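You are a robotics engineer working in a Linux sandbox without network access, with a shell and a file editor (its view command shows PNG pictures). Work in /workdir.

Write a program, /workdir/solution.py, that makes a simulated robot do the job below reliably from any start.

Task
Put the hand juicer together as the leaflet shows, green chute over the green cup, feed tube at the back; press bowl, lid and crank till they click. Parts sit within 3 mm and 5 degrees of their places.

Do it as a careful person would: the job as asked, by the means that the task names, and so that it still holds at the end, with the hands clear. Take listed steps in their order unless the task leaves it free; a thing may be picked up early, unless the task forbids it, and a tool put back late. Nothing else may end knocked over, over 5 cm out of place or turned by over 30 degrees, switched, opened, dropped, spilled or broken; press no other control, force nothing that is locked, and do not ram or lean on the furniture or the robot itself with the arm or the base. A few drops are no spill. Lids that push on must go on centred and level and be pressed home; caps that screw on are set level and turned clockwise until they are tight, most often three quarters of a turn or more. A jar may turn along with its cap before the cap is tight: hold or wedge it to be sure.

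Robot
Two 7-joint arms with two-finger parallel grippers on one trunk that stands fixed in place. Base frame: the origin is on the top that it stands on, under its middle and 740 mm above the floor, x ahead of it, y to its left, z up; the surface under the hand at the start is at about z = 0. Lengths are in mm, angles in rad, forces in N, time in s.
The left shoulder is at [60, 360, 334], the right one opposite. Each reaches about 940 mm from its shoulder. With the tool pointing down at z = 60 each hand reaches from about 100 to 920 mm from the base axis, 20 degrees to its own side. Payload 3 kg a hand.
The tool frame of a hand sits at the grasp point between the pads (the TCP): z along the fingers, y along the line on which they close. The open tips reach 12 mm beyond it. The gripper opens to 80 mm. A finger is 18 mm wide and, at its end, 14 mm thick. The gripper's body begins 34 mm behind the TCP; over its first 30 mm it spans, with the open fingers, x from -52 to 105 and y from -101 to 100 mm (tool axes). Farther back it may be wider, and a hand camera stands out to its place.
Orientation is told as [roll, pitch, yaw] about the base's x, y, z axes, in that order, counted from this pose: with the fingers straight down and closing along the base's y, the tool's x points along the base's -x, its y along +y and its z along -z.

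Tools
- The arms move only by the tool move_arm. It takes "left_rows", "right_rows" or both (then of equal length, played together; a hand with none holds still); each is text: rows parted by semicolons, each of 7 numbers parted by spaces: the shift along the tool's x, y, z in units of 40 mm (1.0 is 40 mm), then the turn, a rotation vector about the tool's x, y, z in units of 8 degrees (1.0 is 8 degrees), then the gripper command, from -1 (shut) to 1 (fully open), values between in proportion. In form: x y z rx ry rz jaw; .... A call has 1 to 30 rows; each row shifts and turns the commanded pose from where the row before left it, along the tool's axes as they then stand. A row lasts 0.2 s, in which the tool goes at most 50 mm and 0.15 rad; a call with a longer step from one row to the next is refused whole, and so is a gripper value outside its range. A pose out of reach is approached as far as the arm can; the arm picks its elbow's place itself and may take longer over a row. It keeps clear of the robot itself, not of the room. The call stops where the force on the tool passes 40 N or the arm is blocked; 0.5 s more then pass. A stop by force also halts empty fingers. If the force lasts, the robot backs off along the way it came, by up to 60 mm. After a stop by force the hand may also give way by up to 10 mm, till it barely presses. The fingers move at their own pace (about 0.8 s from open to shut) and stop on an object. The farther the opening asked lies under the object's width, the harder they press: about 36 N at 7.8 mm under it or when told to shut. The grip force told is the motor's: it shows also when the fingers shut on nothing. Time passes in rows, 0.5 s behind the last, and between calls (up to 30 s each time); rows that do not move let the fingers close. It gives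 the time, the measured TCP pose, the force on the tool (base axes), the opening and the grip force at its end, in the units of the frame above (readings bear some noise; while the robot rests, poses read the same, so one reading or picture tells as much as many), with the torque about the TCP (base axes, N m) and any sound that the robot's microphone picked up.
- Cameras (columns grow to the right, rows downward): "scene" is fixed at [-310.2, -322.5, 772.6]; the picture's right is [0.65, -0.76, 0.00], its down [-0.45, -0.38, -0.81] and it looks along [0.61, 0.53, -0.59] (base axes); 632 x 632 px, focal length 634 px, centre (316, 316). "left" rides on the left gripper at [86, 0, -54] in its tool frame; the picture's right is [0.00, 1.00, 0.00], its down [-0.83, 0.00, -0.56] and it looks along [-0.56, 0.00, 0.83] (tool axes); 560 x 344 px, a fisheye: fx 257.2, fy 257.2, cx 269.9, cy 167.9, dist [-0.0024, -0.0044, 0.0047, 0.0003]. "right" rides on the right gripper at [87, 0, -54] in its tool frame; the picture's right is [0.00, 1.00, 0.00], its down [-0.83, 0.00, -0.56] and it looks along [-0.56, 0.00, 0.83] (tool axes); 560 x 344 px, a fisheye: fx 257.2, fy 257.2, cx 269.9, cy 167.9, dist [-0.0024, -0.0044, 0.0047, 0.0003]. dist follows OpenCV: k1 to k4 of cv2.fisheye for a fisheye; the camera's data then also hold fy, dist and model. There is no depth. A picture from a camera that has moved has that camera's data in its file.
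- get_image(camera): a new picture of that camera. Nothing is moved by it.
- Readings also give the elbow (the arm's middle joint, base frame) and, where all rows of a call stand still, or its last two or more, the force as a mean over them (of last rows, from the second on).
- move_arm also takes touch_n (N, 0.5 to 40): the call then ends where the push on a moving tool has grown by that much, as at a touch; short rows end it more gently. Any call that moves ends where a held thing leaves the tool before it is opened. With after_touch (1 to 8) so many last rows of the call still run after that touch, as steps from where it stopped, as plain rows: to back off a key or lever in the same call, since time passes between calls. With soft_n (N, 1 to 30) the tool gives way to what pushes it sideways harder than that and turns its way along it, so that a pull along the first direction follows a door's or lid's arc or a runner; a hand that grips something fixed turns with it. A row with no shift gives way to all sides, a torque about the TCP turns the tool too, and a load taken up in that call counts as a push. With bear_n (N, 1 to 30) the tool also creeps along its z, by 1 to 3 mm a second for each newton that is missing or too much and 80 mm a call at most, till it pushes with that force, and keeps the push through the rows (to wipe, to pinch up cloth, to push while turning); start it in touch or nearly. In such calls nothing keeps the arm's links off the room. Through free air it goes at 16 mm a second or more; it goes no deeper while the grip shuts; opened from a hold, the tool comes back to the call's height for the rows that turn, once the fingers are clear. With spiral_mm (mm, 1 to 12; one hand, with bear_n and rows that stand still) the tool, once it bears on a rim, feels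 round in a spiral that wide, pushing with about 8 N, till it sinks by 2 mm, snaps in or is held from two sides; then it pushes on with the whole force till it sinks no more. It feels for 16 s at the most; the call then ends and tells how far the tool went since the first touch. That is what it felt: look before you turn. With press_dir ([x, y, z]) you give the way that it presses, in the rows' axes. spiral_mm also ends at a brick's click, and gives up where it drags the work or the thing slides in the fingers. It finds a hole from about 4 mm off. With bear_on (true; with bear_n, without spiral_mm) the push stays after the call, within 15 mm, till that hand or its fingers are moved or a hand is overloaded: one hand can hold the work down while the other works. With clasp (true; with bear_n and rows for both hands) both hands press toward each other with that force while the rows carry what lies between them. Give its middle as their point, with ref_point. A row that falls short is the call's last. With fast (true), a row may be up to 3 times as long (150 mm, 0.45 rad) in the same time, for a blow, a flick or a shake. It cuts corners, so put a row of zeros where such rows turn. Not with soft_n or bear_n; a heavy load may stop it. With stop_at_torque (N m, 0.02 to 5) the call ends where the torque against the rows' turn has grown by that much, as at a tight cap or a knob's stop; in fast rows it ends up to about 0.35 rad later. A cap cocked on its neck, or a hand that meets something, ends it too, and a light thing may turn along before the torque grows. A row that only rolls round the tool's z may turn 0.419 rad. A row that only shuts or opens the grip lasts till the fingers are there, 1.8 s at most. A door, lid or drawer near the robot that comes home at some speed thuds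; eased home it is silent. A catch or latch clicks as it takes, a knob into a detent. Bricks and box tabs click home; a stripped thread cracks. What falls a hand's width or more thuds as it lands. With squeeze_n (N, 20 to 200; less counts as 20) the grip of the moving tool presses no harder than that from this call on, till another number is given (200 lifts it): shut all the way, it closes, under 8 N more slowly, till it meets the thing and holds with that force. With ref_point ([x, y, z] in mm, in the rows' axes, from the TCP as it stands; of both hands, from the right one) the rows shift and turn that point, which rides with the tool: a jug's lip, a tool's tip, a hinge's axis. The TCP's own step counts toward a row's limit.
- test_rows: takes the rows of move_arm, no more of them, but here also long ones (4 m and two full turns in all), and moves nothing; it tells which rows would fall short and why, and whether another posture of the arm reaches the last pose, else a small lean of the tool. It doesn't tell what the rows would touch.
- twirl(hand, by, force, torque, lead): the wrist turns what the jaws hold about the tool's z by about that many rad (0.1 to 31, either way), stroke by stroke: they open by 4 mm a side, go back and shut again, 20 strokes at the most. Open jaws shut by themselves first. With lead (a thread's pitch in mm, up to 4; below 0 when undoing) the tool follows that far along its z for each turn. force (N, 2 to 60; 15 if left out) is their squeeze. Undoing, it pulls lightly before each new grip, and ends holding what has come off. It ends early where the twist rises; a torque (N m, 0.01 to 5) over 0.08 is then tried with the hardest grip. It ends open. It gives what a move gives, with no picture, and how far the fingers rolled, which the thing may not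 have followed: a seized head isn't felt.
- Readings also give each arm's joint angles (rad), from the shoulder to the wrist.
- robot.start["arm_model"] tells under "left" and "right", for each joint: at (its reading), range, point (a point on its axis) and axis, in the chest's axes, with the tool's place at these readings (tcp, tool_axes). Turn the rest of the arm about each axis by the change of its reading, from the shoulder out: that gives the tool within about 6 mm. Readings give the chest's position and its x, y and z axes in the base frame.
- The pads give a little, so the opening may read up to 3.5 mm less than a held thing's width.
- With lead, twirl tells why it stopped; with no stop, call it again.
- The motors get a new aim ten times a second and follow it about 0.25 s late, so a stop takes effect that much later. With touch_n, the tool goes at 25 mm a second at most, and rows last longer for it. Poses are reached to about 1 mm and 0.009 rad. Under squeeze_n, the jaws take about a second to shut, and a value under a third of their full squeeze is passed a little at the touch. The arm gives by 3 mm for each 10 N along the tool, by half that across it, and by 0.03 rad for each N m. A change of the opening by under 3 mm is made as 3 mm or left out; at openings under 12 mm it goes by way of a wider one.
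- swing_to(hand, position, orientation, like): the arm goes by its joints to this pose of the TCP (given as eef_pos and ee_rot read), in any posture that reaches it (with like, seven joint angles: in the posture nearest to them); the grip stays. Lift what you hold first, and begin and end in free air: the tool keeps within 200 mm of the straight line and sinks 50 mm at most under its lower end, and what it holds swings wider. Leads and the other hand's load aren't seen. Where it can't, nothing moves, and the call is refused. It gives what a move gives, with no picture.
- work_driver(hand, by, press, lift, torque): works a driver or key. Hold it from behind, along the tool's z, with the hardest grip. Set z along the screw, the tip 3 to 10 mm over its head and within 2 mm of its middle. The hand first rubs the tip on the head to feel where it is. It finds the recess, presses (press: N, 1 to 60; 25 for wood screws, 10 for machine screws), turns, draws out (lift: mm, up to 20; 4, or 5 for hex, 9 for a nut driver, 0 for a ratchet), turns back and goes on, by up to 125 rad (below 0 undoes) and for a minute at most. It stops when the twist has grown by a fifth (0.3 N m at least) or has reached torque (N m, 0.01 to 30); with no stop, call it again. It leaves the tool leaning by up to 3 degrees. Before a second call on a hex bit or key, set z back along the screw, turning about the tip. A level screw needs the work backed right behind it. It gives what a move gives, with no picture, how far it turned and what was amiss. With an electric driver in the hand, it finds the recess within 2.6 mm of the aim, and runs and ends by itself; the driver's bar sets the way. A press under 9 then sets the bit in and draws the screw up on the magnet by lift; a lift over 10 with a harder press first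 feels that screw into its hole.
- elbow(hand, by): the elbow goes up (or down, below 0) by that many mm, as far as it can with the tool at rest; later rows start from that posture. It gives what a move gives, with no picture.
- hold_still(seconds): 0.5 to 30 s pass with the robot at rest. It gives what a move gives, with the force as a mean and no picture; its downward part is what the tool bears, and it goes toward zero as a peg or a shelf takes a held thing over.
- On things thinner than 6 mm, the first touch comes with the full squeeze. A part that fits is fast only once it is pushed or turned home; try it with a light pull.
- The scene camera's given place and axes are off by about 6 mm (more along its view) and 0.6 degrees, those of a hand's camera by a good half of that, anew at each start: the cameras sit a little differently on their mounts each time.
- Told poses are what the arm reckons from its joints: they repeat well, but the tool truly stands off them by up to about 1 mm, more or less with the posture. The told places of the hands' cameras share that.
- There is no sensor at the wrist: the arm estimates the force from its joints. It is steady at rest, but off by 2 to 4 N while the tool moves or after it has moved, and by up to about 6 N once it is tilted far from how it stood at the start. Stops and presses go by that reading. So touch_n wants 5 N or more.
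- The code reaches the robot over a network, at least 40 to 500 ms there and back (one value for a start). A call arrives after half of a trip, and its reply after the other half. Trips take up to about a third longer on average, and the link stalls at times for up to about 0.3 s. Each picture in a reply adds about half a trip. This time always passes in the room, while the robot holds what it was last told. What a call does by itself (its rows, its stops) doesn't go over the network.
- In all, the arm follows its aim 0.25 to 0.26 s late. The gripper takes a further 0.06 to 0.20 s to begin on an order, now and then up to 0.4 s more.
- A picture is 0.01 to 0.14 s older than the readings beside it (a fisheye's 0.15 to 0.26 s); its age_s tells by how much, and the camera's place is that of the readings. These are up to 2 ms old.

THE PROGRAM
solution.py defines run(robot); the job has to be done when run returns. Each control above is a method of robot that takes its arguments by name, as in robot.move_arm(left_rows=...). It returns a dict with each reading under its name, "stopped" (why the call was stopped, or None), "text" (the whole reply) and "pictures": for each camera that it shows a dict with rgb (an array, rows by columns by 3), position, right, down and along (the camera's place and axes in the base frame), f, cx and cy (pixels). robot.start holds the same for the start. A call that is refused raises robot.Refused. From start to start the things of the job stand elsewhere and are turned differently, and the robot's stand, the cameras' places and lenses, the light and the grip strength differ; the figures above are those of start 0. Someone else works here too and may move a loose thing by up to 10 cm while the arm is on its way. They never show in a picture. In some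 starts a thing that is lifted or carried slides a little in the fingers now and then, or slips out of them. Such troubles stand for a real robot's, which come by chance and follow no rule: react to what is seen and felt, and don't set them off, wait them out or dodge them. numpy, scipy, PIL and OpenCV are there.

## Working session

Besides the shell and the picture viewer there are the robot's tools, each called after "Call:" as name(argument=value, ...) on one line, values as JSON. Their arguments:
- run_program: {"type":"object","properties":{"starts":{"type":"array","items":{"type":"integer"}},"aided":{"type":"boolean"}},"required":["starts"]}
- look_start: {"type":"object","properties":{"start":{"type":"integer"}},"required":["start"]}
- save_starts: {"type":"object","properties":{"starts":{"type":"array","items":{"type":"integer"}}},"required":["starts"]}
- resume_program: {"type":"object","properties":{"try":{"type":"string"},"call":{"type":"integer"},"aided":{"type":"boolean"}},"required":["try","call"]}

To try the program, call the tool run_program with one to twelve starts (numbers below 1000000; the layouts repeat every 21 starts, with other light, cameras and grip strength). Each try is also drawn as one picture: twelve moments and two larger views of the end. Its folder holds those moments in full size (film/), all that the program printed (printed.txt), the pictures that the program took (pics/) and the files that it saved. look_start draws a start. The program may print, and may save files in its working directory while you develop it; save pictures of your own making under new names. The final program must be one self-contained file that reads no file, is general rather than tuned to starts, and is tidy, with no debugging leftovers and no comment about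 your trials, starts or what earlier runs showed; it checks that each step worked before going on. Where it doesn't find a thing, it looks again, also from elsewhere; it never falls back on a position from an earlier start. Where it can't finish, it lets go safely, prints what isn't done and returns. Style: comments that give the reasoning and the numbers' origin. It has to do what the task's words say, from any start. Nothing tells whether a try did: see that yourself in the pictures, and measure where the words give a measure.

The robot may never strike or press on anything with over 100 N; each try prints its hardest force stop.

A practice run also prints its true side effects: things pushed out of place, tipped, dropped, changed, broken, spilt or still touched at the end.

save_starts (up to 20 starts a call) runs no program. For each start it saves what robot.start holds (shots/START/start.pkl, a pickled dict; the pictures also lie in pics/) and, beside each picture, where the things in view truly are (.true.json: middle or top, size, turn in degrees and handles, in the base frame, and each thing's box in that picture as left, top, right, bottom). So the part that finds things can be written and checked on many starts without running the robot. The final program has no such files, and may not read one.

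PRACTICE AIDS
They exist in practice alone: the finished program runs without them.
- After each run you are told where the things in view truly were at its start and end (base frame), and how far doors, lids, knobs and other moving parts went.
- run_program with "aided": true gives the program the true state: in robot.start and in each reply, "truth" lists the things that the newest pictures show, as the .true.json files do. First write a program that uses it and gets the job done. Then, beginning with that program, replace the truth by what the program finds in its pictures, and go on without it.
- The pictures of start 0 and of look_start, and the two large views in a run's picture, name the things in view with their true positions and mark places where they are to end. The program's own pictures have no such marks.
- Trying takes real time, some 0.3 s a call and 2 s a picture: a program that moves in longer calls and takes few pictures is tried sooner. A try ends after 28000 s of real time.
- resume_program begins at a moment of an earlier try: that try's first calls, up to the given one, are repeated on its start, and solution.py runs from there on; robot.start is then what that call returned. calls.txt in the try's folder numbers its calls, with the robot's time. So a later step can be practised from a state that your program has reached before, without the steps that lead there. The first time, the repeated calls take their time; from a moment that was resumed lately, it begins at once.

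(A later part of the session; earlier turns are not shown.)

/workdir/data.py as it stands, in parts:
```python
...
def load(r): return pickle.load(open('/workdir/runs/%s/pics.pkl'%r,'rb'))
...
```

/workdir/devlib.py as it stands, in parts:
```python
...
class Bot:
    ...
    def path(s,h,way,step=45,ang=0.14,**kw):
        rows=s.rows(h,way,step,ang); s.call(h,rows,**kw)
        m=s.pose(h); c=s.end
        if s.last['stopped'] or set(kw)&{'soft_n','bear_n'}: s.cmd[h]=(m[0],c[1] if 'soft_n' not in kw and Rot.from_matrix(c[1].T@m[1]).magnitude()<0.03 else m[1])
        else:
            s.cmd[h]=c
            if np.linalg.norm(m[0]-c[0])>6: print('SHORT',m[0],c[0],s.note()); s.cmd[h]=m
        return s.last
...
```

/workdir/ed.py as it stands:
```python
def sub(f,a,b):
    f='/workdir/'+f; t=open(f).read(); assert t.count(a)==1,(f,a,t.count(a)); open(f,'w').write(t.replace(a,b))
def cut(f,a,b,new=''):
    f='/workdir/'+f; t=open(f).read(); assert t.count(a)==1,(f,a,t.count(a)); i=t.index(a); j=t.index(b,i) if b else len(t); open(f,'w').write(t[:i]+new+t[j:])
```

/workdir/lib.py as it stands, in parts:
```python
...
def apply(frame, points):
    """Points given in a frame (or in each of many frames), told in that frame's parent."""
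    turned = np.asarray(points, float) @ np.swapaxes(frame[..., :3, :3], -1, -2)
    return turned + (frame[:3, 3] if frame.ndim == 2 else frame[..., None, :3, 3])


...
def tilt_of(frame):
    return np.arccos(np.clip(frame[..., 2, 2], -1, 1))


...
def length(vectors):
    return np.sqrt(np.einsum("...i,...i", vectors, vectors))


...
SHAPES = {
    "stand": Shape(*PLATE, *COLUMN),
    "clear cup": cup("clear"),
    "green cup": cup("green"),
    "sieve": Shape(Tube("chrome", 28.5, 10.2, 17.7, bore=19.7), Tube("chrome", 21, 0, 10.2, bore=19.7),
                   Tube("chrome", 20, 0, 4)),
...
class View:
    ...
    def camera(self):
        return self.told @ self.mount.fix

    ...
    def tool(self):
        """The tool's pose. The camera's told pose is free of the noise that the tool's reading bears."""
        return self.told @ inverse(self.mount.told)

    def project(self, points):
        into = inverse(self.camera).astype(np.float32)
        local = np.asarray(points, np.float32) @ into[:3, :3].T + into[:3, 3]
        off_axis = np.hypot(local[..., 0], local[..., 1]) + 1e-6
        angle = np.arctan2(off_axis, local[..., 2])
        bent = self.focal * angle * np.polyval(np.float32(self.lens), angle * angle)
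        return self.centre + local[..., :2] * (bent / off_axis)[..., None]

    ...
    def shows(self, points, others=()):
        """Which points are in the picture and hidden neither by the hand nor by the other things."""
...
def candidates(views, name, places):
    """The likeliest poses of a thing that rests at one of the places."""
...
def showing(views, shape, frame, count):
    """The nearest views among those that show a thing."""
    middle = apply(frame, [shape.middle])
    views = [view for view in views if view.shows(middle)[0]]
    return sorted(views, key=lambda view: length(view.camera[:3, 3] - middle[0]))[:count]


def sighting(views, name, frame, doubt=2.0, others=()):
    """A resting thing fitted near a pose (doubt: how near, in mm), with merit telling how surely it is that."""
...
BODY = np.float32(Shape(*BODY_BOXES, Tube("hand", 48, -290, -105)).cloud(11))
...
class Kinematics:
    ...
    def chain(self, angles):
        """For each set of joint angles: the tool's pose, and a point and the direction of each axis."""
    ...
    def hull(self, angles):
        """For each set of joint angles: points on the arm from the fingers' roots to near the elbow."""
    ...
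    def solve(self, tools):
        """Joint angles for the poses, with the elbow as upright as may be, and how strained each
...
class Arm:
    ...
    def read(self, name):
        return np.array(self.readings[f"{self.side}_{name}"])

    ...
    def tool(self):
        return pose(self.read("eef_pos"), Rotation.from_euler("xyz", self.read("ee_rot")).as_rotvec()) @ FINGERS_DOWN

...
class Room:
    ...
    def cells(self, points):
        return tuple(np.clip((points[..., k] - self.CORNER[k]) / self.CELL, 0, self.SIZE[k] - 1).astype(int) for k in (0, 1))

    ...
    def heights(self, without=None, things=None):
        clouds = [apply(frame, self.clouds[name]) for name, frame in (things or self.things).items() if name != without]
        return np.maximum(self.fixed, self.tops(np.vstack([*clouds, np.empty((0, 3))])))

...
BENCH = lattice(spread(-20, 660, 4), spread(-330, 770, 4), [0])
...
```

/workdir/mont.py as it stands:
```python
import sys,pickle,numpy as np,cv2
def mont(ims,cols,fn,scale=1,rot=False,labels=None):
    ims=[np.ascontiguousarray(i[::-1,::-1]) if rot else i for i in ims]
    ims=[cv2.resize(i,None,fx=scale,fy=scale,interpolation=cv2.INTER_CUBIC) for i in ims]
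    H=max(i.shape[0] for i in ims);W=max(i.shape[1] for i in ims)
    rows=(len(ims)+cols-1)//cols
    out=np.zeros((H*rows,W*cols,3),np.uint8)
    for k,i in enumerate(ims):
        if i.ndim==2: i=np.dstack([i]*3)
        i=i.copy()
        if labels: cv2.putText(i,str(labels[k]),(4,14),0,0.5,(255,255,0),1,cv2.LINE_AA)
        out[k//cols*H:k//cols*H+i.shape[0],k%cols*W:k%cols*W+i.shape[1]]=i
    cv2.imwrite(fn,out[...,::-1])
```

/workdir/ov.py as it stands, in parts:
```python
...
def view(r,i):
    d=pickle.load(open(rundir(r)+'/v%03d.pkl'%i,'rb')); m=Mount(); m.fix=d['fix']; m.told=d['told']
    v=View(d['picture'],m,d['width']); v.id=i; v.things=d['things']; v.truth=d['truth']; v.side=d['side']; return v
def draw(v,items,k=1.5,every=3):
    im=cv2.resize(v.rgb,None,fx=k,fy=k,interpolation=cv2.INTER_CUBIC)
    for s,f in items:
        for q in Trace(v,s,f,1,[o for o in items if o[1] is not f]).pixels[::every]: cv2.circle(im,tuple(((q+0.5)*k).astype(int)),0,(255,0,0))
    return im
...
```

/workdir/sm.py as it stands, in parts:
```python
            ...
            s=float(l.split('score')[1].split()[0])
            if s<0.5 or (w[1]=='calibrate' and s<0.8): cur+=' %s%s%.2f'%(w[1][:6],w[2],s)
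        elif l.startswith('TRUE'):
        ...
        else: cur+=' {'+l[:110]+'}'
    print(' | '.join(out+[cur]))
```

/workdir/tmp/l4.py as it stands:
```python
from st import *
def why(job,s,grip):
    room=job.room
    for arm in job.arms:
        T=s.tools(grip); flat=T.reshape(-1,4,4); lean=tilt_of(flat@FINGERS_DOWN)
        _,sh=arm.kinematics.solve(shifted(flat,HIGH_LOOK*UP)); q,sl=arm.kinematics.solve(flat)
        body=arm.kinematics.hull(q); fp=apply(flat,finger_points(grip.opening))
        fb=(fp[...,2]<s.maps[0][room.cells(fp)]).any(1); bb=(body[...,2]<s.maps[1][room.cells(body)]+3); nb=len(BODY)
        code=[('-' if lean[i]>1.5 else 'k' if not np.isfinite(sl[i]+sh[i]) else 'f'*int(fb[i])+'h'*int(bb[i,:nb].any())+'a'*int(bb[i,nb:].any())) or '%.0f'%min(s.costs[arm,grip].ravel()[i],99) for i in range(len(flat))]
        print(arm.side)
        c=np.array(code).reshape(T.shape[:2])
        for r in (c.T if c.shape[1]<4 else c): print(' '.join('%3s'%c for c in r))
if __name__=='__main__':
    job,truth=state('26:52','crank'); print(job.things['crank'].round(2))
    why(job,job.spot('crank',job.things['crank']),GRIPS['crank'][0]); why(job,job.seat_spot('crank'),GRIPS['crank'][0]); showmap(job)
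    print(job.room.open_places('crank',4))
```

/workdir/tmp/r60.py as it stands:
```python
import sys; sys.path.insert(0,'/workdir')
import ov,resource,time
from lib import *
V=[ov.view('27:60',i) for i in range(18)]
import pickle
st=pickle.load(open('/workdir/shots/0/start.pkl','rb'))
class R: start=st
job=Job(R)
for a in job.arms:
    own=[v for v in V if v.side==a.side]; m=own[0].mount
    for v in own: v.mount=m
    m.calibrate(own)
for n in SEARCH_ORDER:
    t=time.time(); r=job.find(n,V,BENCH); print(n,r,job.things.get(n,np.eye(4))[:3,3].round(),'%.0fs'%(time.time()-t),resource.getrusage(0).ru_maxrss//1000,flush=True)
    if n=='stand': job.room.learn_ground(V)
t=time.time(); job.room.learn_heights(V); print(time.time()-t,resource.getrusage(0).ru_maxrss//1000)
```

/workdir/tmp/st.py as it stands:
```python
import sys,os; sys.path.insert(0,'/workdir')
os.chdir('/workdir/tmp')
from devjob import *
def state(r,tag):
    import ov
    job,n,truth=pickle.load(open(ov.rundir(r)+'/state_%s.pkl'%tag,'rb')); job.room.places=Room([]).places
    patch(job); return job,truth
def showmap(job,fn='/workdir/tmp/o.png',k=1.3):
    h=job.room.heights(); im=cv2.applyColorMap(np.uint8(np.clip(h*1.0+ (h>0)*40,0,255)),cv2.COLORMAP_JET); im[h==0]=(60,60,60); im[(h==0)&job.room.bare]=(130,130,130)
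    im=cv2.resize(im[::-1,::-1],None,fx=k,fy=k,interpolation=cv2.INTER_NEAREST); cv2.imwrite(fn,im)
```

```bash
cd /workdir; cat > tmp/r61.py <<'E'
import sys,glob,pickle; sys.path.insert(0,'/workdir')
from lib import *
for r in ['026_start44','026_start45','027_start46','027_start49','027_start50','027_start53','027_start54','027_start55']:
    f=sorted(glob.glob('/workdir/runs/%s/v*.pkl'%r))[-1]; T=pickle.load(open(f,'rb'))['truth']
    print(r,*[(n,T[n]['centre'],T[n].get('tilt'),T[n].get('foot_top_z')) for n in ('lid','washer','auger','cage','strainer')])
E
python3 tmp/r61.py; grep -h "lid\|washer" runs/027_start46/printed.txt | head -5; ls runs/027_start46 | grep -v "^v[0-9]"; ls runs/027_start46/film
```

```text
026_start44 ('lid', [348.0, 75.0, 154.0], 0, [128.0, 180.0]) ('washer', [348.0, 74.0, 150.0], 1, [148.0, 153.0]) ('auger', [348.0, 75.0, 146.0], 1, [98.0, 194.0]) ('cage', [348.0, 74.0, 116.0], 0, [90.0, 142.0]) ('strainer', [348.0, 75.0, 121.0], 0, [90.0, 152.0])
026_start45 ('lid', [324.0, 86.0, 152.0], 0, [126.0, 178.0]) ('washer', [324.0, 86.0, 150.0], 0, [148.0, 153.0]) ('auger', [324.0, 85.0, 146.0], 0, [98.0, 193.0]) ('cage', [324.0, 86.0, 116.0], 0, [90.0, 142.0]) ('strainer', [324.0, 85.0, 121.0], 0, [90.0, 152.0])
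027_start46 ('lid', [341.0, 56.0, 154.0], 0, [128.0, 180.0]) ('washer', [341.0, 56.0, 150.0], 1, [148.0, 153.0]) ('auger', [340.0, 56.0, 146.0], 1, [98.0, 194.0]) ('cage', [341.0, 56.0, 116.0], 0, [90.0, 142.0]) ('strainer', [340.0, 57.0, 121.0], 0, [90.0, 152.0])
027_start49 ('lid', [357.0, 97.0, 154.0], 0, [128.0, 180.0]) ('washer', [358.0, 97.0, 150.0], 1, [148.0, 153.0]) ('auger', [357.0, 97.0, 146.0], 1, [98.0, 194.0]) ('cage', [357.0, 96.0, 116.0], 0, [90.0, 142.0]) ('strainer', [357.0, 97.0, 121.0], 0, [90.0, 152.0])
027_start50 ('lid', [363.0, 117.0, 154.0], 0, [128.0, 180.0]) ('washer', [363.0, 117.0, 150.0], 0, [148.0, 153.0]) ('auger', [363.0, 117.0, 146.0], 0, [98.0, 193.0]) ('cage', [363.0, 117.0, 116.0], 0, [90.0, 142.0]) ('strainer', [363.0, 117.0, 121.0], 0, [90.0, 152.0])
027_start53 ('lid', [355.0, 69.0, 152.0], 0, [126.0, 178.0]) ('washer', [355.0, 68.0, 150.0], 1, [148.0, 153.0]) ('auger', [355.0, 69.0, 146.0], 1, [98.0, 194.0]) ('cage', [356.0, 70.0, 116.0], 0, [90.0, 142.0]) ('strainer', [355.0, 69.0, 121.0], 0, [90.0, 152.0])
027_start54 ('lid', [369.0, 132.0, 152.0], 0, [126.0, 178.0]) ('washer', [368.0, 132.0, 150.0], 1, [148.0, 153.0]) ('auger', [369.0, 132.0, 146.0], 1, [98.0, 194.0]) ('cage', [369.0, 131.0, 116.0], 0, [90.0, 142.0]) ('strainer', [369.0, 132.0, 121.0], 0, [90.0, 152.0])
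027_start55 ('lid', [236.0, 132.0, 152.0], 0, [126.0, 178.0]) ('washer', [236.0, 132.0, 150.0], 0, [148.0, 153.0]) ('auger', [236.0, 132.0, 146.0], 0, [98.0, 193.0]) ('cage', [237.0, 132.0, 116.0], 0, [90.0, 142.0]) ('strainer', [237.0, 132.0, 121.0], 0, [90.0, 152.0])
calls.txt
film
film.png
log.txt
pics
printed.txt
solution.py
state_auger.pkl
state_auger354.pkl
state_auger527.pkl
state_bowl.pkl
state_cage.pkl
state_cage264.pkl
state_clear83.pkl
state_clear_cup.pkl
state_crank.pkl
state_crank671.pkl
state_crank682.pkl
state_crank726.pkl
state_crank771.pkl
state_green_cup.pkl
state_lid.pkl
state_pusher.pkl
state_ring.pkl
state_sieve.pkl
state_strainer.pkl
state_washer.pkl
00_0s.png
01_34s.png
02_69s.png
03_103s.png
04_184s.png
05_257s.png
06_399s.png
07_546s.png
08_715s.png
09_838s.png
10_980s.png
11_1099s.png
```

```bash
cd /workdir; python3 - <<'E'
import sys; sys.path.insert(0,'/workdir')
from ed import *
sub('sm.py',"""            if s<0.5 or (w[1]=='calibrate' and s<0.8): cur+=' %s%s%.2f'%(w[1][:6],w[2],s)""","""            tag=' %s%s'%(w[1][:4],w[2])
            if (s<0.5 or (w[1]=='calibrate' and s<0.8)) and tag not in cur: cur+=tag+'%.2f'%s""")
sub('sm.py',"""    print(' | '.join(out+[cur]))""","""    t=' | '.join(out+[cur]); t=re.sub(r'( t){4,}',lambda m:' t*%d'%(len(m[0])//2),t); t=re.sub(r'( \\{no plan\\}){3,}',lambda m:' np*%d'%(len(m[0])//10),t)
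    t=t.replace('(the readings are from after the stop)','').replace('the force on the tool passed its limit at','FORCE').replace('it found no way there; nothing moved','').replace(' approached as far as the arm can','')
    print(t)""")
E
python3 sm.py 27:53 27:54 27:56 27:57 27:58 27:59 27:61 | cut -c1-1900
```

```text
027_start53: | clear#83 [crank to 644 -195 7]R 0.1/0.1 | clear c#113 R 0.0/0.0 | green c#139 R 0.3/0.3 | sieve#165 L 0.3/0.3 | ring#198 L 0.0/0.0 | bowl#224 L 0.0/0.0 snap | cage#263 R 0.3/0.3 SLID[51](0.31>0.50 4.5 -0.5 -0.3 / -0.2 0.1 0.0) | straine#293 R 0.3/0.3 | auger#322 L 0.0/0.0 m0.33(v58) | washer#353 L 0.3/0.3 | lid#377 R 0.0/0.0 snap | pusher#424 R 0.0/0.0 | crank#452 R 0.4/1.2 snap {end t728 real 1473 swings 85}
027_start54: | clear#82 [crank to 274 157 7]R1 0.1/0.1 SLID[21](0.48>0.56 -2.7 0.1 -1.4 / 0.0 2.4 1.3) | clear c#110 R 0.0/0.0 MISS[-2.0, 1.0, 0.1] | green c#138 R 0.3/0.3 | sieve#166 R 0.3/0.3 | ring#192 R 0.0/0.0 | bowl#216 R 0.0/0.0 snap | cage#252 R 0.0/0.0 | straine#275 R 0.0/0.0 | auger#304 L 0.3/0.3 | washer#340 L 0.0/0.0 SLID[63](0.25>0.66 1.1 0.1 2.2 / -0.0 0.1 0.0) | lid#365 R 0.0/0.0 snap | pusher#411 R 0.0/0.0 | crank#439 R 0.8/0.8 snap {end t908 real 1606 swings 86}
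027_start56: | clear#82 | clear c#82 R 0.3/0.3 | green c#107 R 0.6/0.6 | sieve#134 R 0.3/0.3 | ring#167 R 0.3/0.3 | bowl#197 R 0.0/0.0 snap | cage#236 R 0.0/0.0 | straine#260 R 0.3/0.3 m0.27(v48) {refind strainer [48] True 237 373 -0 tilt 0.0 err 1.5 2.3 -0.5} !!the strainer has moved | straine#270 t R 0.6/0.6 {REFUSED #276 swing_to 219 353 132 } {REFUSED #278 swing_to 229 370 143 } {REFUSED #280 swing_to 237 373 158 } <#291 42.0 stopped (right hand): the held thing left the tool; the commanded pose is now the measured one  swung> !!the strainer has slipped out {refind strainer [51, 52] True 216 84 1 tilt 0.0 err 3.4 -7.3 4.1} | straine#304 R 0.0/0.0 m0.14(v53) {refind strainer [53] True 198 87 0 tilt 0.0 err -14.9 -3.8 3.7} m0.16(v53) {refind strainer [53] True 198 87 0 tilt 0.0 err -14.9 -3.8 3.7} !!the strainer isn't where it was {refind strainer [54, 55] False} <#350 80.0   swung> {refind strainer [72, 73] False} {refind strainer [74, 75] False} {refind strainer [76, 77] True 655 316 -0 tilt 0.0 err 441.5 224.8 3.4} | straine#417 {no plan} !!there is no way to take the strainer {refind strainer [78, 79] False} {refind strainer [96, 97] True 216 93 -0 tilt 0.0 err 2.8 1.8 3.4} | straine#507 R 0.0/0.0 m0.16(v98) {refind strainer [98] True 202 89 -0 tilt 0.0 err -10.7 -1.7 3.1} m0.19(v98) {refind strainer [98] True 205 88 -1 tilt 0.0 err -7.5 -3.1 2.9} !!the strainer isn't where it was {refind strainer [99, 100] False} {refind strainer [117, 118] False} {refind strainer [119, 120] False} {refind strainer [121, 122] True 652 315 -0 tilt 0.0 err 439.1 224.4 3.6} | straine#621 {no plan} !!there is no way to take the strainer {refind strainer [123, 124] False} {refind strainer [141, 142] True 215 92 -0 tilt 0.0 err 2.2 1.2 3.4} | straine#711 R 0.0/0.0 m0.14(v143) {refind strainer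 [143] True 201 86 0 tilt 0.0 err -12.3 -5.3 4.0} m0.16(v143) {refind strainer [143] True 201
027_start57: | clear#83 | clear c#83 R 0.3/0.3 | green c#108 R 0.0/0.0 | sieve#134 R 0.0/0.0 | ring#160 R 0.0/0.0 <#182 46.4 stopped in row 1 (right hand): FORCE 40 N   []> | bowl#186 R 0.0/0.0 snap | cage#225 R 0.0/0.0 | straine#249 R 0.3/0.3 | auger#283 R 0.6/0.5 | washer#308 R 0.3/0.3 | lid#331 R 0.6/0.6 snap | pusher#383 R 0.0/0.0 m0.17(v66) {refind pusher [66] True 328 -94 0 tilt 0.0 err -0.8 1.6 0.9} !!the pusher has moved | pusher#395 R 0.0/0.0 | crank#422 R 0.1/0.0 snap {end t623 real 1408 swings 82}
027_start58: <#8 80.1   swung> <#32 80.1   swung> | clear#83 | clear c#83 R 0.3/0.3 | green c#108 R 0.0/0.0 SLID[25](0.61>0.82 1.1 -0.1 1.8 / 0.0 -0.2 0.0) | sieve#134 L 0.3/0.3 | ring#166 L 0.0/0.0 <#189 62.6 stopped in row 1 (left hand): FORCE 40 N   []> | bowl#192 L 0.0/0.0 <#208 0.0 stopped (left hand): the held thing left the tool; the commanded pose is now the measured one thud swung> !!the bowl has slipped out {refind bowl [40, 41] True 464 285 0 tilt 0.0 err 0.5 -0.6 0.3 y-1.0} | bowl#221 L 0.0/0.0 snap | cage#268 R 0.0/0.0 {REFUSED #274 swing_to 326 346 145 } | straine#295 R 0.3/0.3 | auger#333 L 0.6/0.6 | washer#374 L 0.0/0.0 | lid#400 R 0.0/0.0 snap | pusher#446 R 0.0/0.0 | crank#472 R 0.1/0.0 snap {end t708 real 1473 swings 99}
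027_start59: <#32 80.0   swung> | clear#83 | clear c#83 R 0.0/0.0 | green c#110 L 0.3/0.3 | sieve#142 L 0.3/0.3 | ring#168 R 0.0/0.0 | bowl#196 L 0.0/0.0 snap | cage#245 t t R 0.6/0.6 | straine#274 R 0.3/0.3 | auger#302 R 0.3/0.3 | washer#328 R 0.0/0.0 | lid#351 R 0.0/0.0 snap | pusher#389 R 0.0/0.0 | crank#417 R 0.1/1.5 snap {end t884 real 1547 swings 71}
027_start61: | clear#82 [crank to 193 -128 7]L3 0.3/0.3 | clear c#113 R 0.0/0.0 fit_[25]0.12 R 0.0/0.0 MISS[1.0, 2.0, 0.1] | green c#151 R 0.3/0.3 | sieve#179 R 0.0/0.0 m0.34(v34) m0.35(v35) | ring#206 R 0.0/0.0 | bowl#229 R 0.0/0.0 SLID[45](0.52>0.65 3.1 -0.6 -0.0 / 0.1 0.0 4.5) snap | cage#266 R 0.0/0.0 | straine#289 t R 0.3/0.3 {REFUSED #294 swing_to 284 411 160 } | auger#317 R 0.3/0.3 | washer#347 R 0.0/0.0 | lid#373 R 0.3/0.3 {REFUSED #384 swing_to 224 321 223 } <#385 52.8   ['right hand out of reach,']> !!the right arm didn't get to [224. 321. 141.] | lid#385 t t {no plan} t {no plan} t {no plan} R 0.3/0.3 {REFUSED #394 swing_to 224 321 221 } <#395 52.8   ['right hand out of reach,']> !!the right arm didn't get to [224. 321. 141.] | lid#395 t t {no plan} t {no plan} t {no plan} R 0.3/0.3 {REFUSED #404 swing_to 224 321 221 } <#405 52.8   ['right hand out of reach,']> !!the right arm didn't get to [224. 321. 141.] | lid#405 t t {no plan} t {no plan} t {no plan} R 0.3/0.3 {REFUSED #414 swing_to 224 321 221 } <#415 52.8   ['right hand out of reach,']> !!the right arm didn't get to [224. 321. 141.] | lid#415 t t {no plan} t {no plan} t {no plan} R 0.3/0.3 {REFUSED #424 swing_to 224 321 221 } <#425 52.8   ['right hand out of reach,']> !!the right arm didn't get to [224. 321. 141.] | lid#425 t t {no plan} t {no plan} t {no plan} R 0.3/0.3 {REFUSED #434 swing_to 224 321 221 } <#435 52.8   ['right hand out of reach,']> !!the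 right arm didn't get to [224. 321. 141.] | lid#435 t t {no plan} t {no plan} t {no plan} R 0.3/0.3 {REFUSED #444 swing_to 224 321 221 } <#445 52.8   ['right hand out of reach,']> !!the right arm didn't get to [224. 321. 141.] | lid#445 t t {no plan} t {no plan} t {no plan} R 0.3/0.3 {REFUSED #454 swing_to 224 321 221 } <#455 52.8   ['right hand out of reach,']> !!the right arm didn't get to [224. 321. 141.] {end t651 real 1510 swings 60}
```

```bash
cd /workdir; awk '/== auger/{p=1} /== washer/{p=0} p' runs/027_start46/log.txt | grep -v "fit in_hand" | awk '/test:/{n++; if(n>3 && n%25) next} {print}' | cut -c1-250 | head -48; grep "found auger" runs/027_start46/log.txt; awk '/== crank/{p=1} p' runs/027_start46/log.txt | head -16 | cut -c1-200
```

```text
== auger call 320 t443 real 1235
      #326 test: left hand would fall short: row 11, 12 (row 11: the arm would meet the other arm; short by 56.0 mm and 0.087 rad; another posture of the arm reaches the last pose)
      #327 test: left hand would fall short: row 11, 12 (row 11: the arm would meet the other arm; short by 69.0 mm and 0.209 rad; another posture of the arm reaches the last pose)
      #328 test: left hand would fall short: row 11, 12 (row 11: the arm would meet the other arm; short by 113.0 mm and 0.262 rad; no clear posture reaches the last pose from here; it does with the tool turned by [0.
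  plan auger left grip 0 cost 5.0 lean 0.55 0.56 to 341 56 98
    sight confirm auger [59] merit 0.44 score 0.72 at 24.0 -139.9 -0.7 step 3.8 -0.1 0.1 err -0.0 -0.9 -1.4
      #349 t484 l {'touch_n': 6.0} pos 25.7 -140.5 126.8 F 0.9 0.7 1.5 w 24.2   []
    sight confirm auger [59, 60] merit 0.44 score 0.68 at 24.0 -139.8 -0.4 step 0.1 0.2 0.2 err 0.0 -0.8 -1.2
      #352 t488 l {'touch_n': 6.0} pos 25.1 -140.5 87.1 F 1.2 1.1 1.4 w 24.2   []
      #353 t490 l {'squeeze_n': 200} pos 25.1 -140.4 87.3 F 0.8 1.1 1.2 w 10.6   []
  !! the grip on the auger failed
== auger call 354 t491 real 1280
      #373 test: left hand would fall short: row 2 (row 2: the arm would meet the other arm; short by 2.0 mm and 0.314 rad; another posture of the arm reaches the last pose)
      #416 test: left hand would fall short: row 1, 2, 3 (row 1: the arm would meet the other arm; short by 83.0 mm and 0.0 rad; another posture of the arm reaches the last pose)
  no plan
      #447 test: left hand would fall short: row 3, 4, 5, 6 (row 3: the arm would meet the other arm; short by 13.0 mm and 0.733 rad; no clear posture reaches the last pose from here; it does with the tool turned by [
  plan auger left grip 0 cost 7.9 lean 0.80 0.80 to 205 81 0
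    sight confirm auger [61] merit 0.54 score 0.77 at 22.8 -140.0 -0.5 step -1.1 -0.2 -0.1 err -0.2 0.0 -1.3
      #479 t546 l {'touch_n': 6.0} pos 25.4 -140.6 126.7 F 1.3 0.0 1.8 w 24.6   []
    sight confirm auger [61, 62] merit 0.55 score 0.75 at 22.9 -139.9 -0.4 step 0.3 0.0 0.1 err -0.1 0.1 -1.1
      #482 t550 l {'touch_n': 6.0} pos 26.6 -140.4 86.6 F 1.9 0.7 1.9 w 24.6   []
      #483 t551 l {'squeeze_n': 200} pos 26.6 -140.4 86.7 F 1.8 0.5 2.0 w 9.9   []
    held err -1.3 1.2 -0.6 stand err 0.3 0.2 -0.1 y-0.1
    held err -0.8 1.2 -0.6 stand err 0.3 0.2 -0.1 y-0.1
      #496 t569 l {'touch_n': 6.0} pos 204.5 76.8 86.9 F 2.2 -1.6 5.1 w 9.9 stopped in row 5 (left hand): TOUCH  []
    sight confirm auger [65] merit 0.49 score 0.75 at 204.6 81.0 -0.4 step -1.7 2.3 -0.1 err -1.4 2.0 -1.1
  plan auger right grip 0 cost 1.7 lean 0.00 0.01 to 341 56 98
    sight confirm auger [66] merit 0.32 score 0.61 at 205.7 79.0 -0.9 step 1.2 -2.0 -0.5 err -0.3 -0.0 -1.6
      #522 t608 r {'touch_n': 6.0} pos 205.3 79.2 127.3 F 1.0 -0.4 -0.6 w 25.5   []
    sight confirm auger [66, 67] merit 0.32 score 0.60 at 205.5 79.0 -0.7 step -0.2 0.1 0.2 err -0.5 0.0 -1.5
      #525 t612 r {'touch_n': 6.0} pos 206.0 79.0 86.7 F 0.3 -0.6 -0.3 w 25.5   []
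      #526 t614 r {'squeeze_n': 200} pos 205.8 79.3 87.3 F -0.2 -0.5 1.5 w 10.6 stopped in row 1 (right hand): the force on the tool passed its limit at 40 N (the readings are from after the stop)  []
  !! the grip on the auger failed
== auger call 527 t615 real 1470
  plan auger right grip 0 cost 1.3 lean 0.00 0.01 to 341 56 98
    sight confirm auger [68] merit 0.46 score 0.65 at 205.4 77.6 -0.9 step -0.1 -1.4 -0.2 err 0.4 -0.4 -1.7
      #537 t630 r {'touch_n': 6.0} pos 204.3 77.5 127.4 F 1.5 -0.2 -0.8 w 23.7   []
    sight confirm auger [68, 69] merit 0.47 score 0.63 at 205.5 77.6 -0.6 step 0.1 0.1 0.3 err 0.5 -0.4 -1.4
      #540 t635 r {'touch_n': 6.0} pos 205.5 78.8 87.6 F 0.6 -1.4 -0.4 w 23.7   []
      #541 t636 r {'squeeze_n': 200} pos 205.5 78.7 87.3 F 0.5 -1.4 -0.4 w 7.6   []
    held err -0.7 -0.1 -0.1 stand err 0.3 0.2 -0.1 y-0.1
    fit fit_near [70] score 0.58 shown 0.92 step 0.8 -0.1 -0.3 / -0.2 -0.2 0.2
      #547 t646 r {'touch_n': 6.0} pos 340.5 55.7 230.4 F 0.4 -1.3 -0.9 w 7.6   []
      #548 t649 r {'touch_n': 6.0} pos 340.6 56.0 185.4 F 1.0 0.6 0.1 w 7.6 stopped in row 2 (right hand): TOUCH  []
    fit fit_near [71] score 0.58 shown 0.97 step -0.1 -0.0 -0.1 / -0.2 -0.3 -0.0
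    fit sits [71] score 0.63 shown 0.68 step -0.7 0.2 -0.2 / 0.1 0.7 0.0
    TRUE miss 0.0 -0.0 0.8  stand err 0.1 -0.4 -0.1 y0.1
  found auger 20 -140 -1 err -3.8 -0.7 -1.5
== crank call 657 t819 real 1677
  plan crank right grip 0 cost 5.4 lean 0.88 0.75 to 340 56 177
    sight confirm crank [88] merit 0.39 score 0.53 at 511.4 -178.3 13.7 step -3.3 0.4 5.2 err -2.0 -0.4 9.1
      #666 t834 r {'touch_n': 6.0} pos 421.1 -194.3 65.3 F -1.1 0.4 -0.8 w 37.7   []
    sight confirm crank [88, 89] merit 0.39 score 0.51 at 510.9 -178.6 12.9 step -0.1 -0.1 3.0 err -2.1 -0.6 12.1
      #669 t838 r {'touch_n': 6.0} pos 421.0 -193.9 31.7 F -0.4 2.0 -1.0 w 37.7   []
      #670 t840 r {'squeeze_n': 200} pos 421.8 -192.5 36.3 F -0.4 0.4 12.8 w 0.0   []
  !! the grip on the crank failed
== crank call 671 t842 real 1697
  plan crank right grip 0 cost 5.8 lean 1.04 0.45 to 340 56 177
    sight confirm crank [90] merit 0.38 score 0.52 at 511.5 -176.2 7.2 step 0.6 -1.9 -0.1 err -0.9 0.2 0.1
      #679 t853 r {'touch_n': 6.0} pos 420.0 -193.9 55.8 F -0.5 1.5 -1.3 w 38.0   []
    sight confirm crank [90, 91] merit 0.42 score 0.54 at 512.0 -176.7 7.8 step 0.5 -0.6 -0.9 err -0.4 -0.4 -0.8
      #682 t857 r {'touch_n': 6.0} pos 422.4 -192.5 44.2 F -2.1 1.7 -1.4 w 38.0 stopped in row 3 (right hand): the arm was blocked (hand on something outside)  ['the right wrist leant on something, up
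  !! the hand didn't get down to the crank
== crank call 682 t857 real 1711
```

```bash
cd /workdir/tmp; cat > l6.py <<'E'
from l4 import *
import ov
job,truth=state('27:46','crank682'); arm=job.arms[1]
q=np.array(arm.readings['right_joint angles']); print(q.round(2), arm.kinematics.solve(arm.tool[None])[0].round(2))
H=arm.kinematics.hull(q[None])[0]; h=job.room.heights(); d=H[:,2]-h[job.room.cells(H)]
i=np.argsort(d)[:5]; print(H[i].round(),d[i].round(),i,len(BODY)); print(arm.tool.round(2)); print(arm.kinematics.chain(q[None])[1][0].round())
im=cv2.applyColorMap(np.uint8(np.clip(h*1.0+ (h>0)*40,0,255)),cv2.COLORMAP_JET); im[h==0]=(60,60,60); im[(h==0)&job.room.bare]=(130,130,130)
c=job.room.cells(H[H[:,2]<110]); im[c]=(255,255,255)
im=cv2.resize(im[::-1,::-1][40:440,330:800],None,fx=1.3,fy=1.3,interpolation=cv2.INTER_NEAREST)
v=ov.view('27:46',8).rgb[...,::-1]; f=cv2.imread('/workdir/runs/027_start46/film/09_838s.png')
f=cv2.resize(f,(520*f.shape[1]//f.shape[0],520))
cv2.imwrite('o.png',np.hstack([im,f]))
E
python3 l6.py; grep -h "#682\|#685" ../runs/027_start46/log.txt
```

```text
[ 0.78  0.55  0.08  2.46 -1.45  1.31 -0.24] [[ 0.88  0.54 -0.01  2.47 -1.43  1.26 -0.25]]
[[ 323.  -53.   57.]
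 [ 318.  -16.  105.]
 [ 386. -140.    7.]
 [ 385. -137.    7.]
 [ 379. -147.    8.]] [-7.  1.  7.  7.  8.] [1284 1176 1864 1875 1865] 2029
[[   0.3    -0.69    0.66  422.4 ]
 [  -0.15   -0.72   -0.68 -192.5 ]
 [   0.94    0.11   -0.31   44.2 ]
 [   0.      0.      0.      1.  ]]
[[  60. -360.  334.]
 [  60. -360.  334.]
 [ 176. -244.  604.]
 [ 221. -190.  561.]
 [ 296.  -79.  192.]
 [ 296.  -79.  192.]
 [ 356. -124.   76.]]
      #682 t857 r {'touch_n': 6.0} pos 422.4 -192.5 44.2 F -2.1 1.7 -1.4 w 38.0 stopped in row 3 (right hand): the arm was blocked (hand on something outside)  ['the right wrist leant on something, up to 37 N']
      #685 t860 r {} pos 421.5 -193.2 236.0 F -0.3 1.7 -2.3 w 38.0   ['the right wrist leant on something, up to 8 N']
```

View /workdir/tmp/o.png

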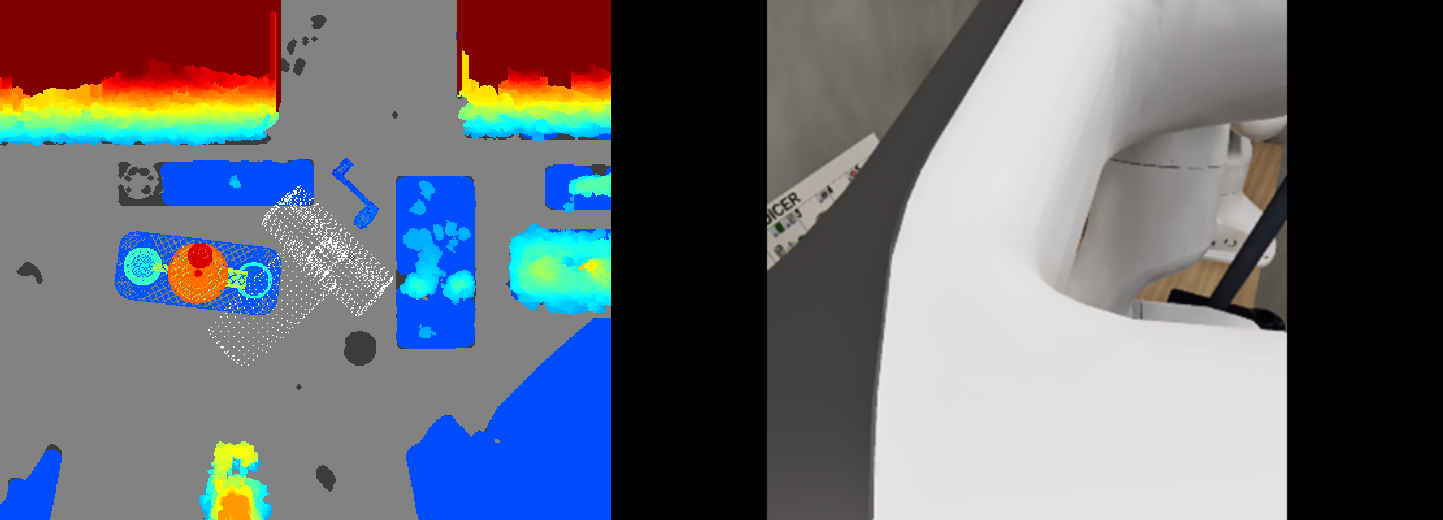

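```bash
cd /workdir; awk '/== crank/{p=1} p' runs/027_start50/log.txt | grep -v "fit_near" | head -24 | cut -c1-170; python3 ov.py 27:50 73,74,75,88 1.2
```

```text
== crank call 401 t588 real 1344
  plan crank right grip 0 cost 1.1 lean 0.06 0.01 to 364 118 176
    sight confirm crank [71] merit 0.44 score 0.59 at 480.3 -29.0 11.5 step 1.5 -0.8 -1.0 err 2.3 1.9 4.0 y1.0
      #411 t605 r {'touch_n': 6.0} pos 479.2 -110.1 99.3 F -0.9 -0.5 -1.5 w 38.2   []
    sight confirm crank [71, 72] merit 0.46 score 0.62 at 480.2 -29.7 11.9 step -0.5 -0.4 0.8 err 2.2 1.2 4.4 y-0.3
      #414 t609 r {'touch_n': 6.0} pos 478.6 -110.5 61.0 F -1.3 0.2 0.0 w 38.2   []
      #415 t611 r {'squeeze_n': 200} pos 478.4 -110.8 60.9 F -1.4 -0.3 -0.5 w 20.9   []
    fit in_hand [73] score 0.60 shown 0.84 step -0.1 0.0 -0.3 / 0.0 0.2 -0.4
    fit in_hand [73] score 0.60 shown 0.84 step 0.1 0.1 -0.5 / 0.0 0.7 -0.5
    held err 2.2 1.0 0.8 y-0.6 stand err 2.0 1.8 0.3 y-0.2
    fit in_hand [74] score 0.62 shown 0.84 step -0.2 0.0 0.2 / 0.1 -0.0 0.2
    fit in_hand [74] score 0.62 shown 0.84 step -0.3 0.0 0.4 / 0.1 -0.3 0.3
    held err 2.2 0.2 1.6 y-0.9 stand err -0.7 2.2 -0.4 y-0.1
      #424 t626 r {'touch_n': 6.0} pos 357.1 42.2 258.1 F -3.7 -2.1 0.3 w 20.9 stopped in row 3 (right hand): TOUCH  []
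    fit in_hand [75] score 0.58 shown 0.83 step -1.0 0.2 1.7 / 0.1 0.5 0.0
    fit in_hand [75] score 0.59 shown 0.83 step -1.5 0.0 2.4 / -0.0 1.6 -0.3
    held err 0.9 -0.2 1.3 y-1.2 stand err 0.4 1.4 0.1 y-0.2
      #429 t635 r {'touch_n': 6.0} pos 357.0 41.8 256.9 F -1.2 0.2 -0.1 w 21.2 stopped in row 3 (right hand): TOUCH  []
    fit in_hand [76] score 0.58 shown 0.84 step -0.4 -0.0 0.5 / 0.1 0.2 -0.0
    fit in_hand [76] score 0.59 shown 0.83 step -0.6 -0.1 0.8 / -0.0 0.8 -0.1
    held err 0.6 0.2 1.7 y-1.0 stand err 0.1 1.4 0.1 y-0.2
      #434 t647 r {'touch_n': 6.0} pos 360.1 42.1 256.4 F -1.6 -1.4 1.6 w 21.2 stopped in row 4 (right hand): TOUCH  []
    fit in_hand [77] score 0.59 shown 0.84 step -1.0 0.1 1.3 / 0.1 0.5 1.6
    fit in_hand [77] score 0.60 shown 0.84 step -1.6 -0.2 2.0 / -0.0 0.3 1.7
```

View /workdir/tmp/o.png

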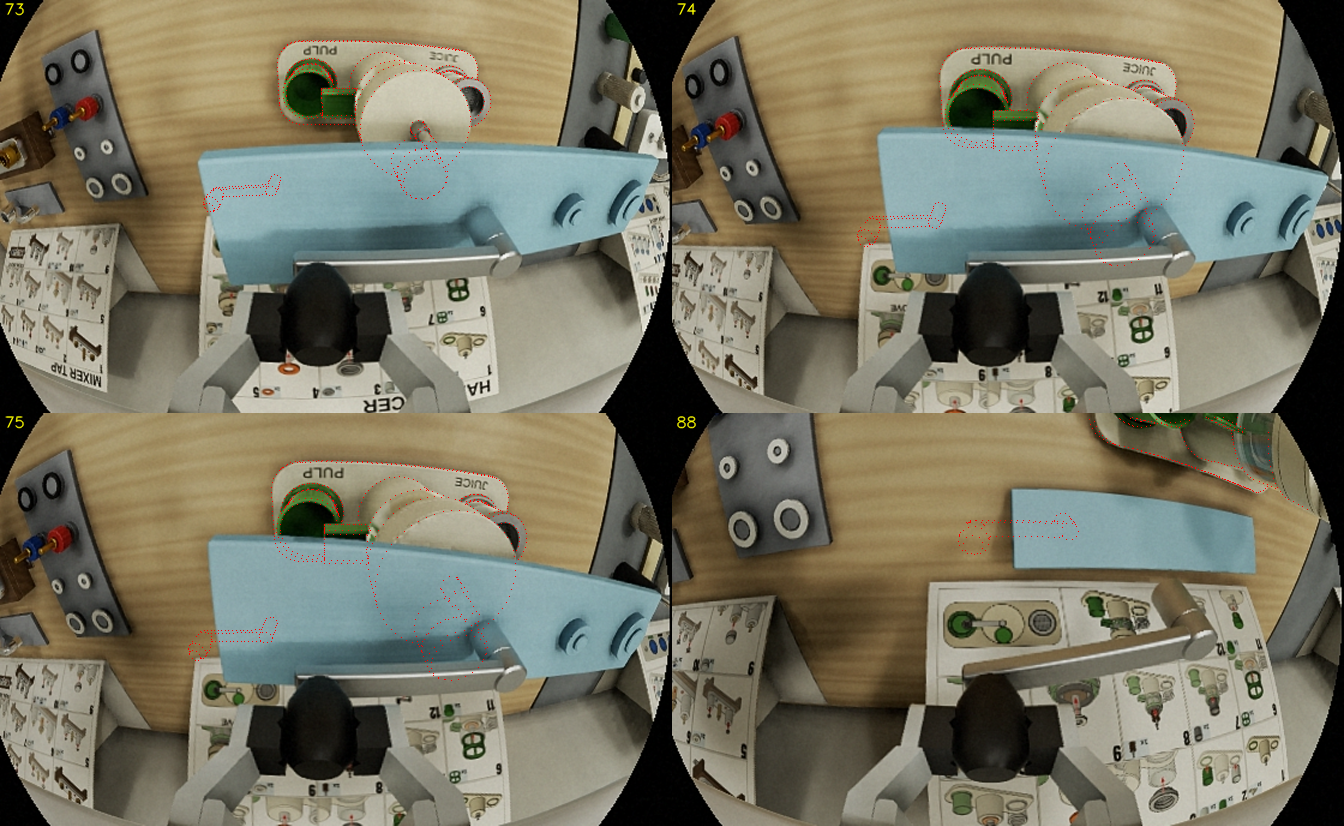

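```bash
cd /workdir; awk '/== cage/{p=1} /== strainer/{p=0} p' runs/027_start49/log.txt | grep -v "test:" | sed -n '2,24p' | cut -c1-130; awk '/== cage/{p=1} /== strainer/{p=0} p' runs/027_start49/log.txt | grep -A12 -m1 "doesn't go" | cut -c1-130; python3 ov.py 27:49 49,50,63,64 1.0
```

```text
  plan cage right grip 0 cost 3.1 lean 0.55 0.55 to 357 97 90
    sight confirm cage [47] merit 0.53 score 0.72 at 204.2 319.9 0.4 step -0.2 -0.5 -0.8 err 0.2 -1.1 0.4
      #287 t408 r {'touch_n': 6.0} pos 203.5 284.6 98.1 F -1.2 0.9 0.9 w 19.3   []
    sight confirm cage [47, 48] merit 0.56 score 0.72 at 204.3 320.0 0.2 step 0.1 0.1 -0.2 err 0.3 -1.0 0.2
      #290 t412 r {'touch_n': 6.0} pos 202.9 286.2 58.4 F -2.1 1.7 1.3 w 19.3   []
      #291 t414 r {'squeeze_n': 200} pos 203.0 285.5 58.4 F -2.3 1.7 1.2 w 3.6   []
    fit in_hand [49] score 0.29 shown 0.67 step 0.4 0.3 -0.1 / 0.0 0.4 -0.0
    fit in_hand [49] score 0.50 shown 0.68 step -3.7 0.1 2.4 / 0.2 -1.3 0.0
    held err 1.2 0.4 0.8 stand err -0.6 -0.3 0.4 y-0.3
    fit fit_near [49] score 0.50 shown 0.82 step -0.5 0.1 -0.1 / 0.0 0.2 0.2
    fit fit_near [49] score 0.50 shown 0.82 step -0.5 0.1 -0.1 / 0.0 0.2 0.2
    fit fit_near [49] score 0.50 shown 0.82 step 1.3 0.0 -0.1 / 0.0 0.2 0.5
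    fit fit_near [49] score 0.15 shown 0.62 step 0.8 13.6 0.1 / -0.0 0.1 -2.2
    fit fit_near [49] score 0.18 shown 0.63 step -2.2 2.7 0.1 / -0.0 -0.0 -0.4
    fit fit_near [49] score 0.13 shown 0.22 step -0.5 1.0 0.0 / 0.0 0.0 -0.3
    fit fit_near [49] score 0.13 shown 0.56 step -1.5 -1.5 -0.2 / 0.0 -0.1 0.3
    fit fit_near [49] score 0.50 shown 0.82 step 5.4 -9.4 -0.2 / 0.1 0.2 -5.3
      #300 t428 r {'touch_n': 6.0} pos 390.6 80.2 180.8 F 0.2 0.9 0.0 w 3.6   []
      #301 t430 r {'touch_n': 6.0} pos 390.7 80.8 148.7 F -0.8 0.9 0.4 w 3.6 stopped in row 1 (right hand): TOUCH  []
    fit in_hand [50] score 0.52 shown 0.68 step 0.1 0.1 -0.2 / 0.2 -0.2 0.0
    fit in_hand [50] score 0.51 shown 0.67 step 0.1 0.1 -0.3 / 0.2 -0.3 0.0
    held err -0.0 0.3 1.0 stand err -0.6 0.1 -0.2 y-0.0
    fit fit_near [50] score 0.56 shown 0.77 step -0.6 -0.1 -0.5 / -0.0 0.2 -0.1
  !! the cage doesn't go down into its place
  plan cage right grip 0 cost 0.9 lean 0.55 0.55 to 204 320 0
    fit in_hand [63] score 0.30 shown 0.65 step -0.6 0.2 0.6 / 0.1 -1.6 0.0
    fit in_hand [63] score 0.52 shown 0.61 step -1.1 -0.1 3.4 / 0.1 -10.4 0.1
    held err 4.9 -2.2 2.8 stand err -0.4 0.3 -0.5 y-0.2
    fit in_hand [64] score 0.56 shown 0.61 step 0.1 -0.2 0.0 / 0.1 -0.1 0.0
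    fit in_hand [64] score 0.56 shown 0.61 step 0.1 -0.3 0.1 / 0.1 -0.1 0.0
    held err 1.1 -2.5 2.1 stand err -0.4 0.3 -0.5 y-0.2
      #384 t545 r {'touch_n': 6.0} pos 205.1 285.7 59.2 F -2.1 0.3 1.6 w 3.0 stopped in row 4 (right hand): TOUCH  []
  !! the cage doesn't go down into its place
  plan cage right grip 0 cost 0.7 lean 0.55 0.55 to 475 241 0
    fit in_hand [65] score 0.33 shown 0.65 step -0.1 0.1 0.6 / 0.1 -2.2 0.0
    fit in_hand [65] score 0.50 shown 0.61 step -0.6 -0.2 2.5 / 0.1 -11.3 0.1
```

View /workdir/tmp/o.png

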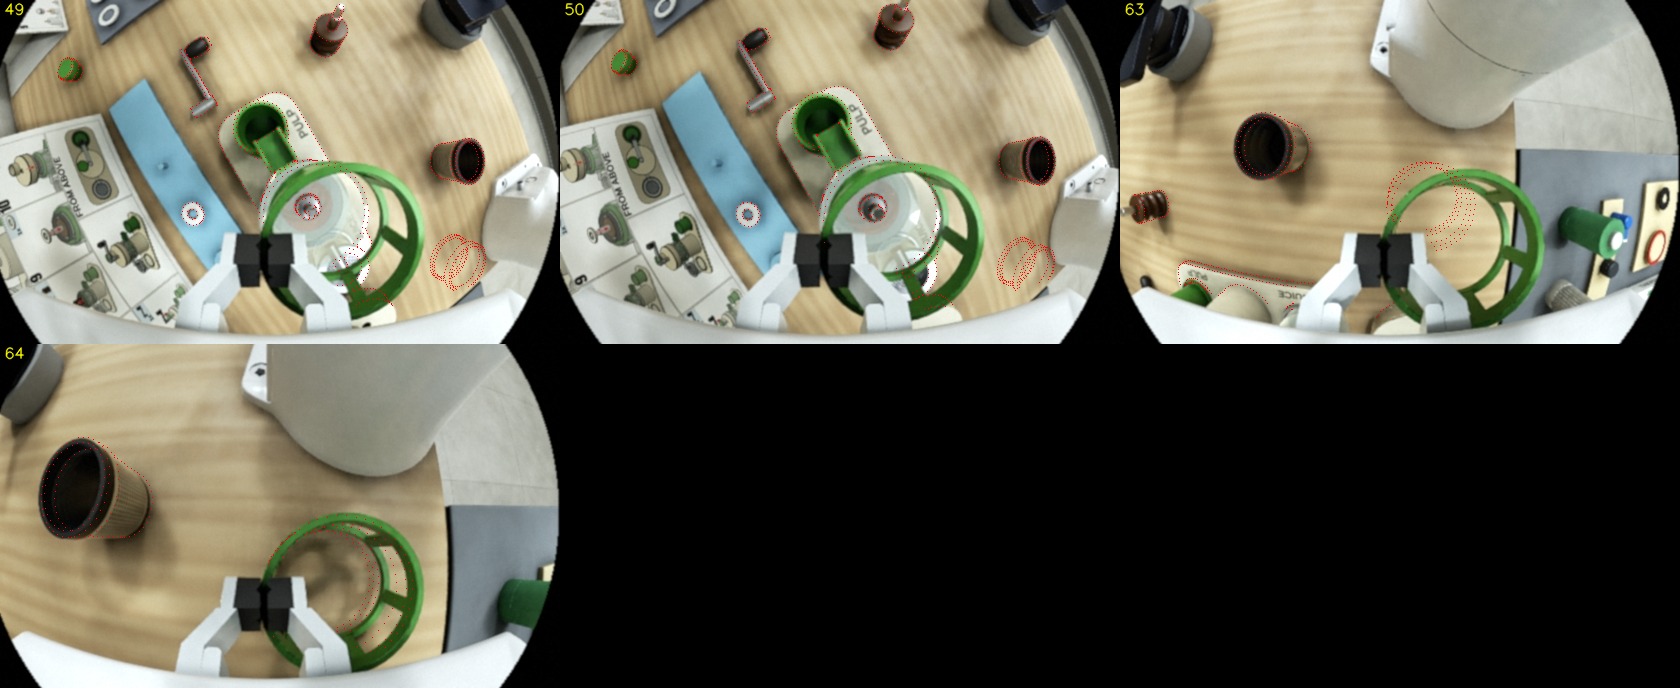

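```bash
cd /workdir; cat > tmp/r62.py <<'E'
exec(open('/workdir/tmp/r60.py').read().split('for n in SEARCH')[0])
print(V[-1].truth['crank'])
p=np.array([478,-43,25.]); W=sorted([v for v in V if v.shows(p[None])[0]],key=lambda v:length(v.camera[:3,3]-p))[:6]
places=BENCH[length(BENCH-p)<200]
C=candidates(V[::2],'crank',places)
F=[sighting(showing(V,SHAPES['crank'],f,6),'crank',f) for f in C]
for f in F: print(apply(f.frame,SHAPES['crank'].middle).round(),'tilt %.2f merit %.2f score %.2f'%(tilt_of(f.frame),f.merit,f.score))
best=min(F,key=lambda f:length(apply(f.frame,SHAPES['crank'].middle)-p)); ims=[]
for v in W[::2]:
    im=ov.draw(v,[(SHAPES['crank'],best.frame)],3); q=(v.project(p[None])[0]*3).astype(int)
    im=np.pad(im,((200,200),(200,200),(0,0))); ims.append(im[q[1]+50:q[1]+350,q[0]:q[0]+400])
from mont import mont
mont(ims,3,'/workdir/tmp/o.png',1)
E
python3 tmp/r62.py
```

```text
{'name': 'crank', 'centre': [478.0, -43.0, 25.0], 'size': [95.0, 22.0, 63.0], 'yaw': -13.0, 'tilt': 11, 'foot_top_z': [-16.0, 65.0]}
[554. -75.  35.] tilt 0.07 merit 0.34 score 0.43
[536. -16.  10.] tilt 1.57 merit 0.30 score 0.39
[536.   5.  10.] tilt 1.57 merit 0.28 score 0.40
[533. -63.  22.] tilt 1.63 merit 0.22 score 0.32
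[ 518. -118.    9.] tilt 1.57 merit 0.23 score 0.34
[555. -92.  29.] tilt 1.35 merit 0.27 score 0.37
```

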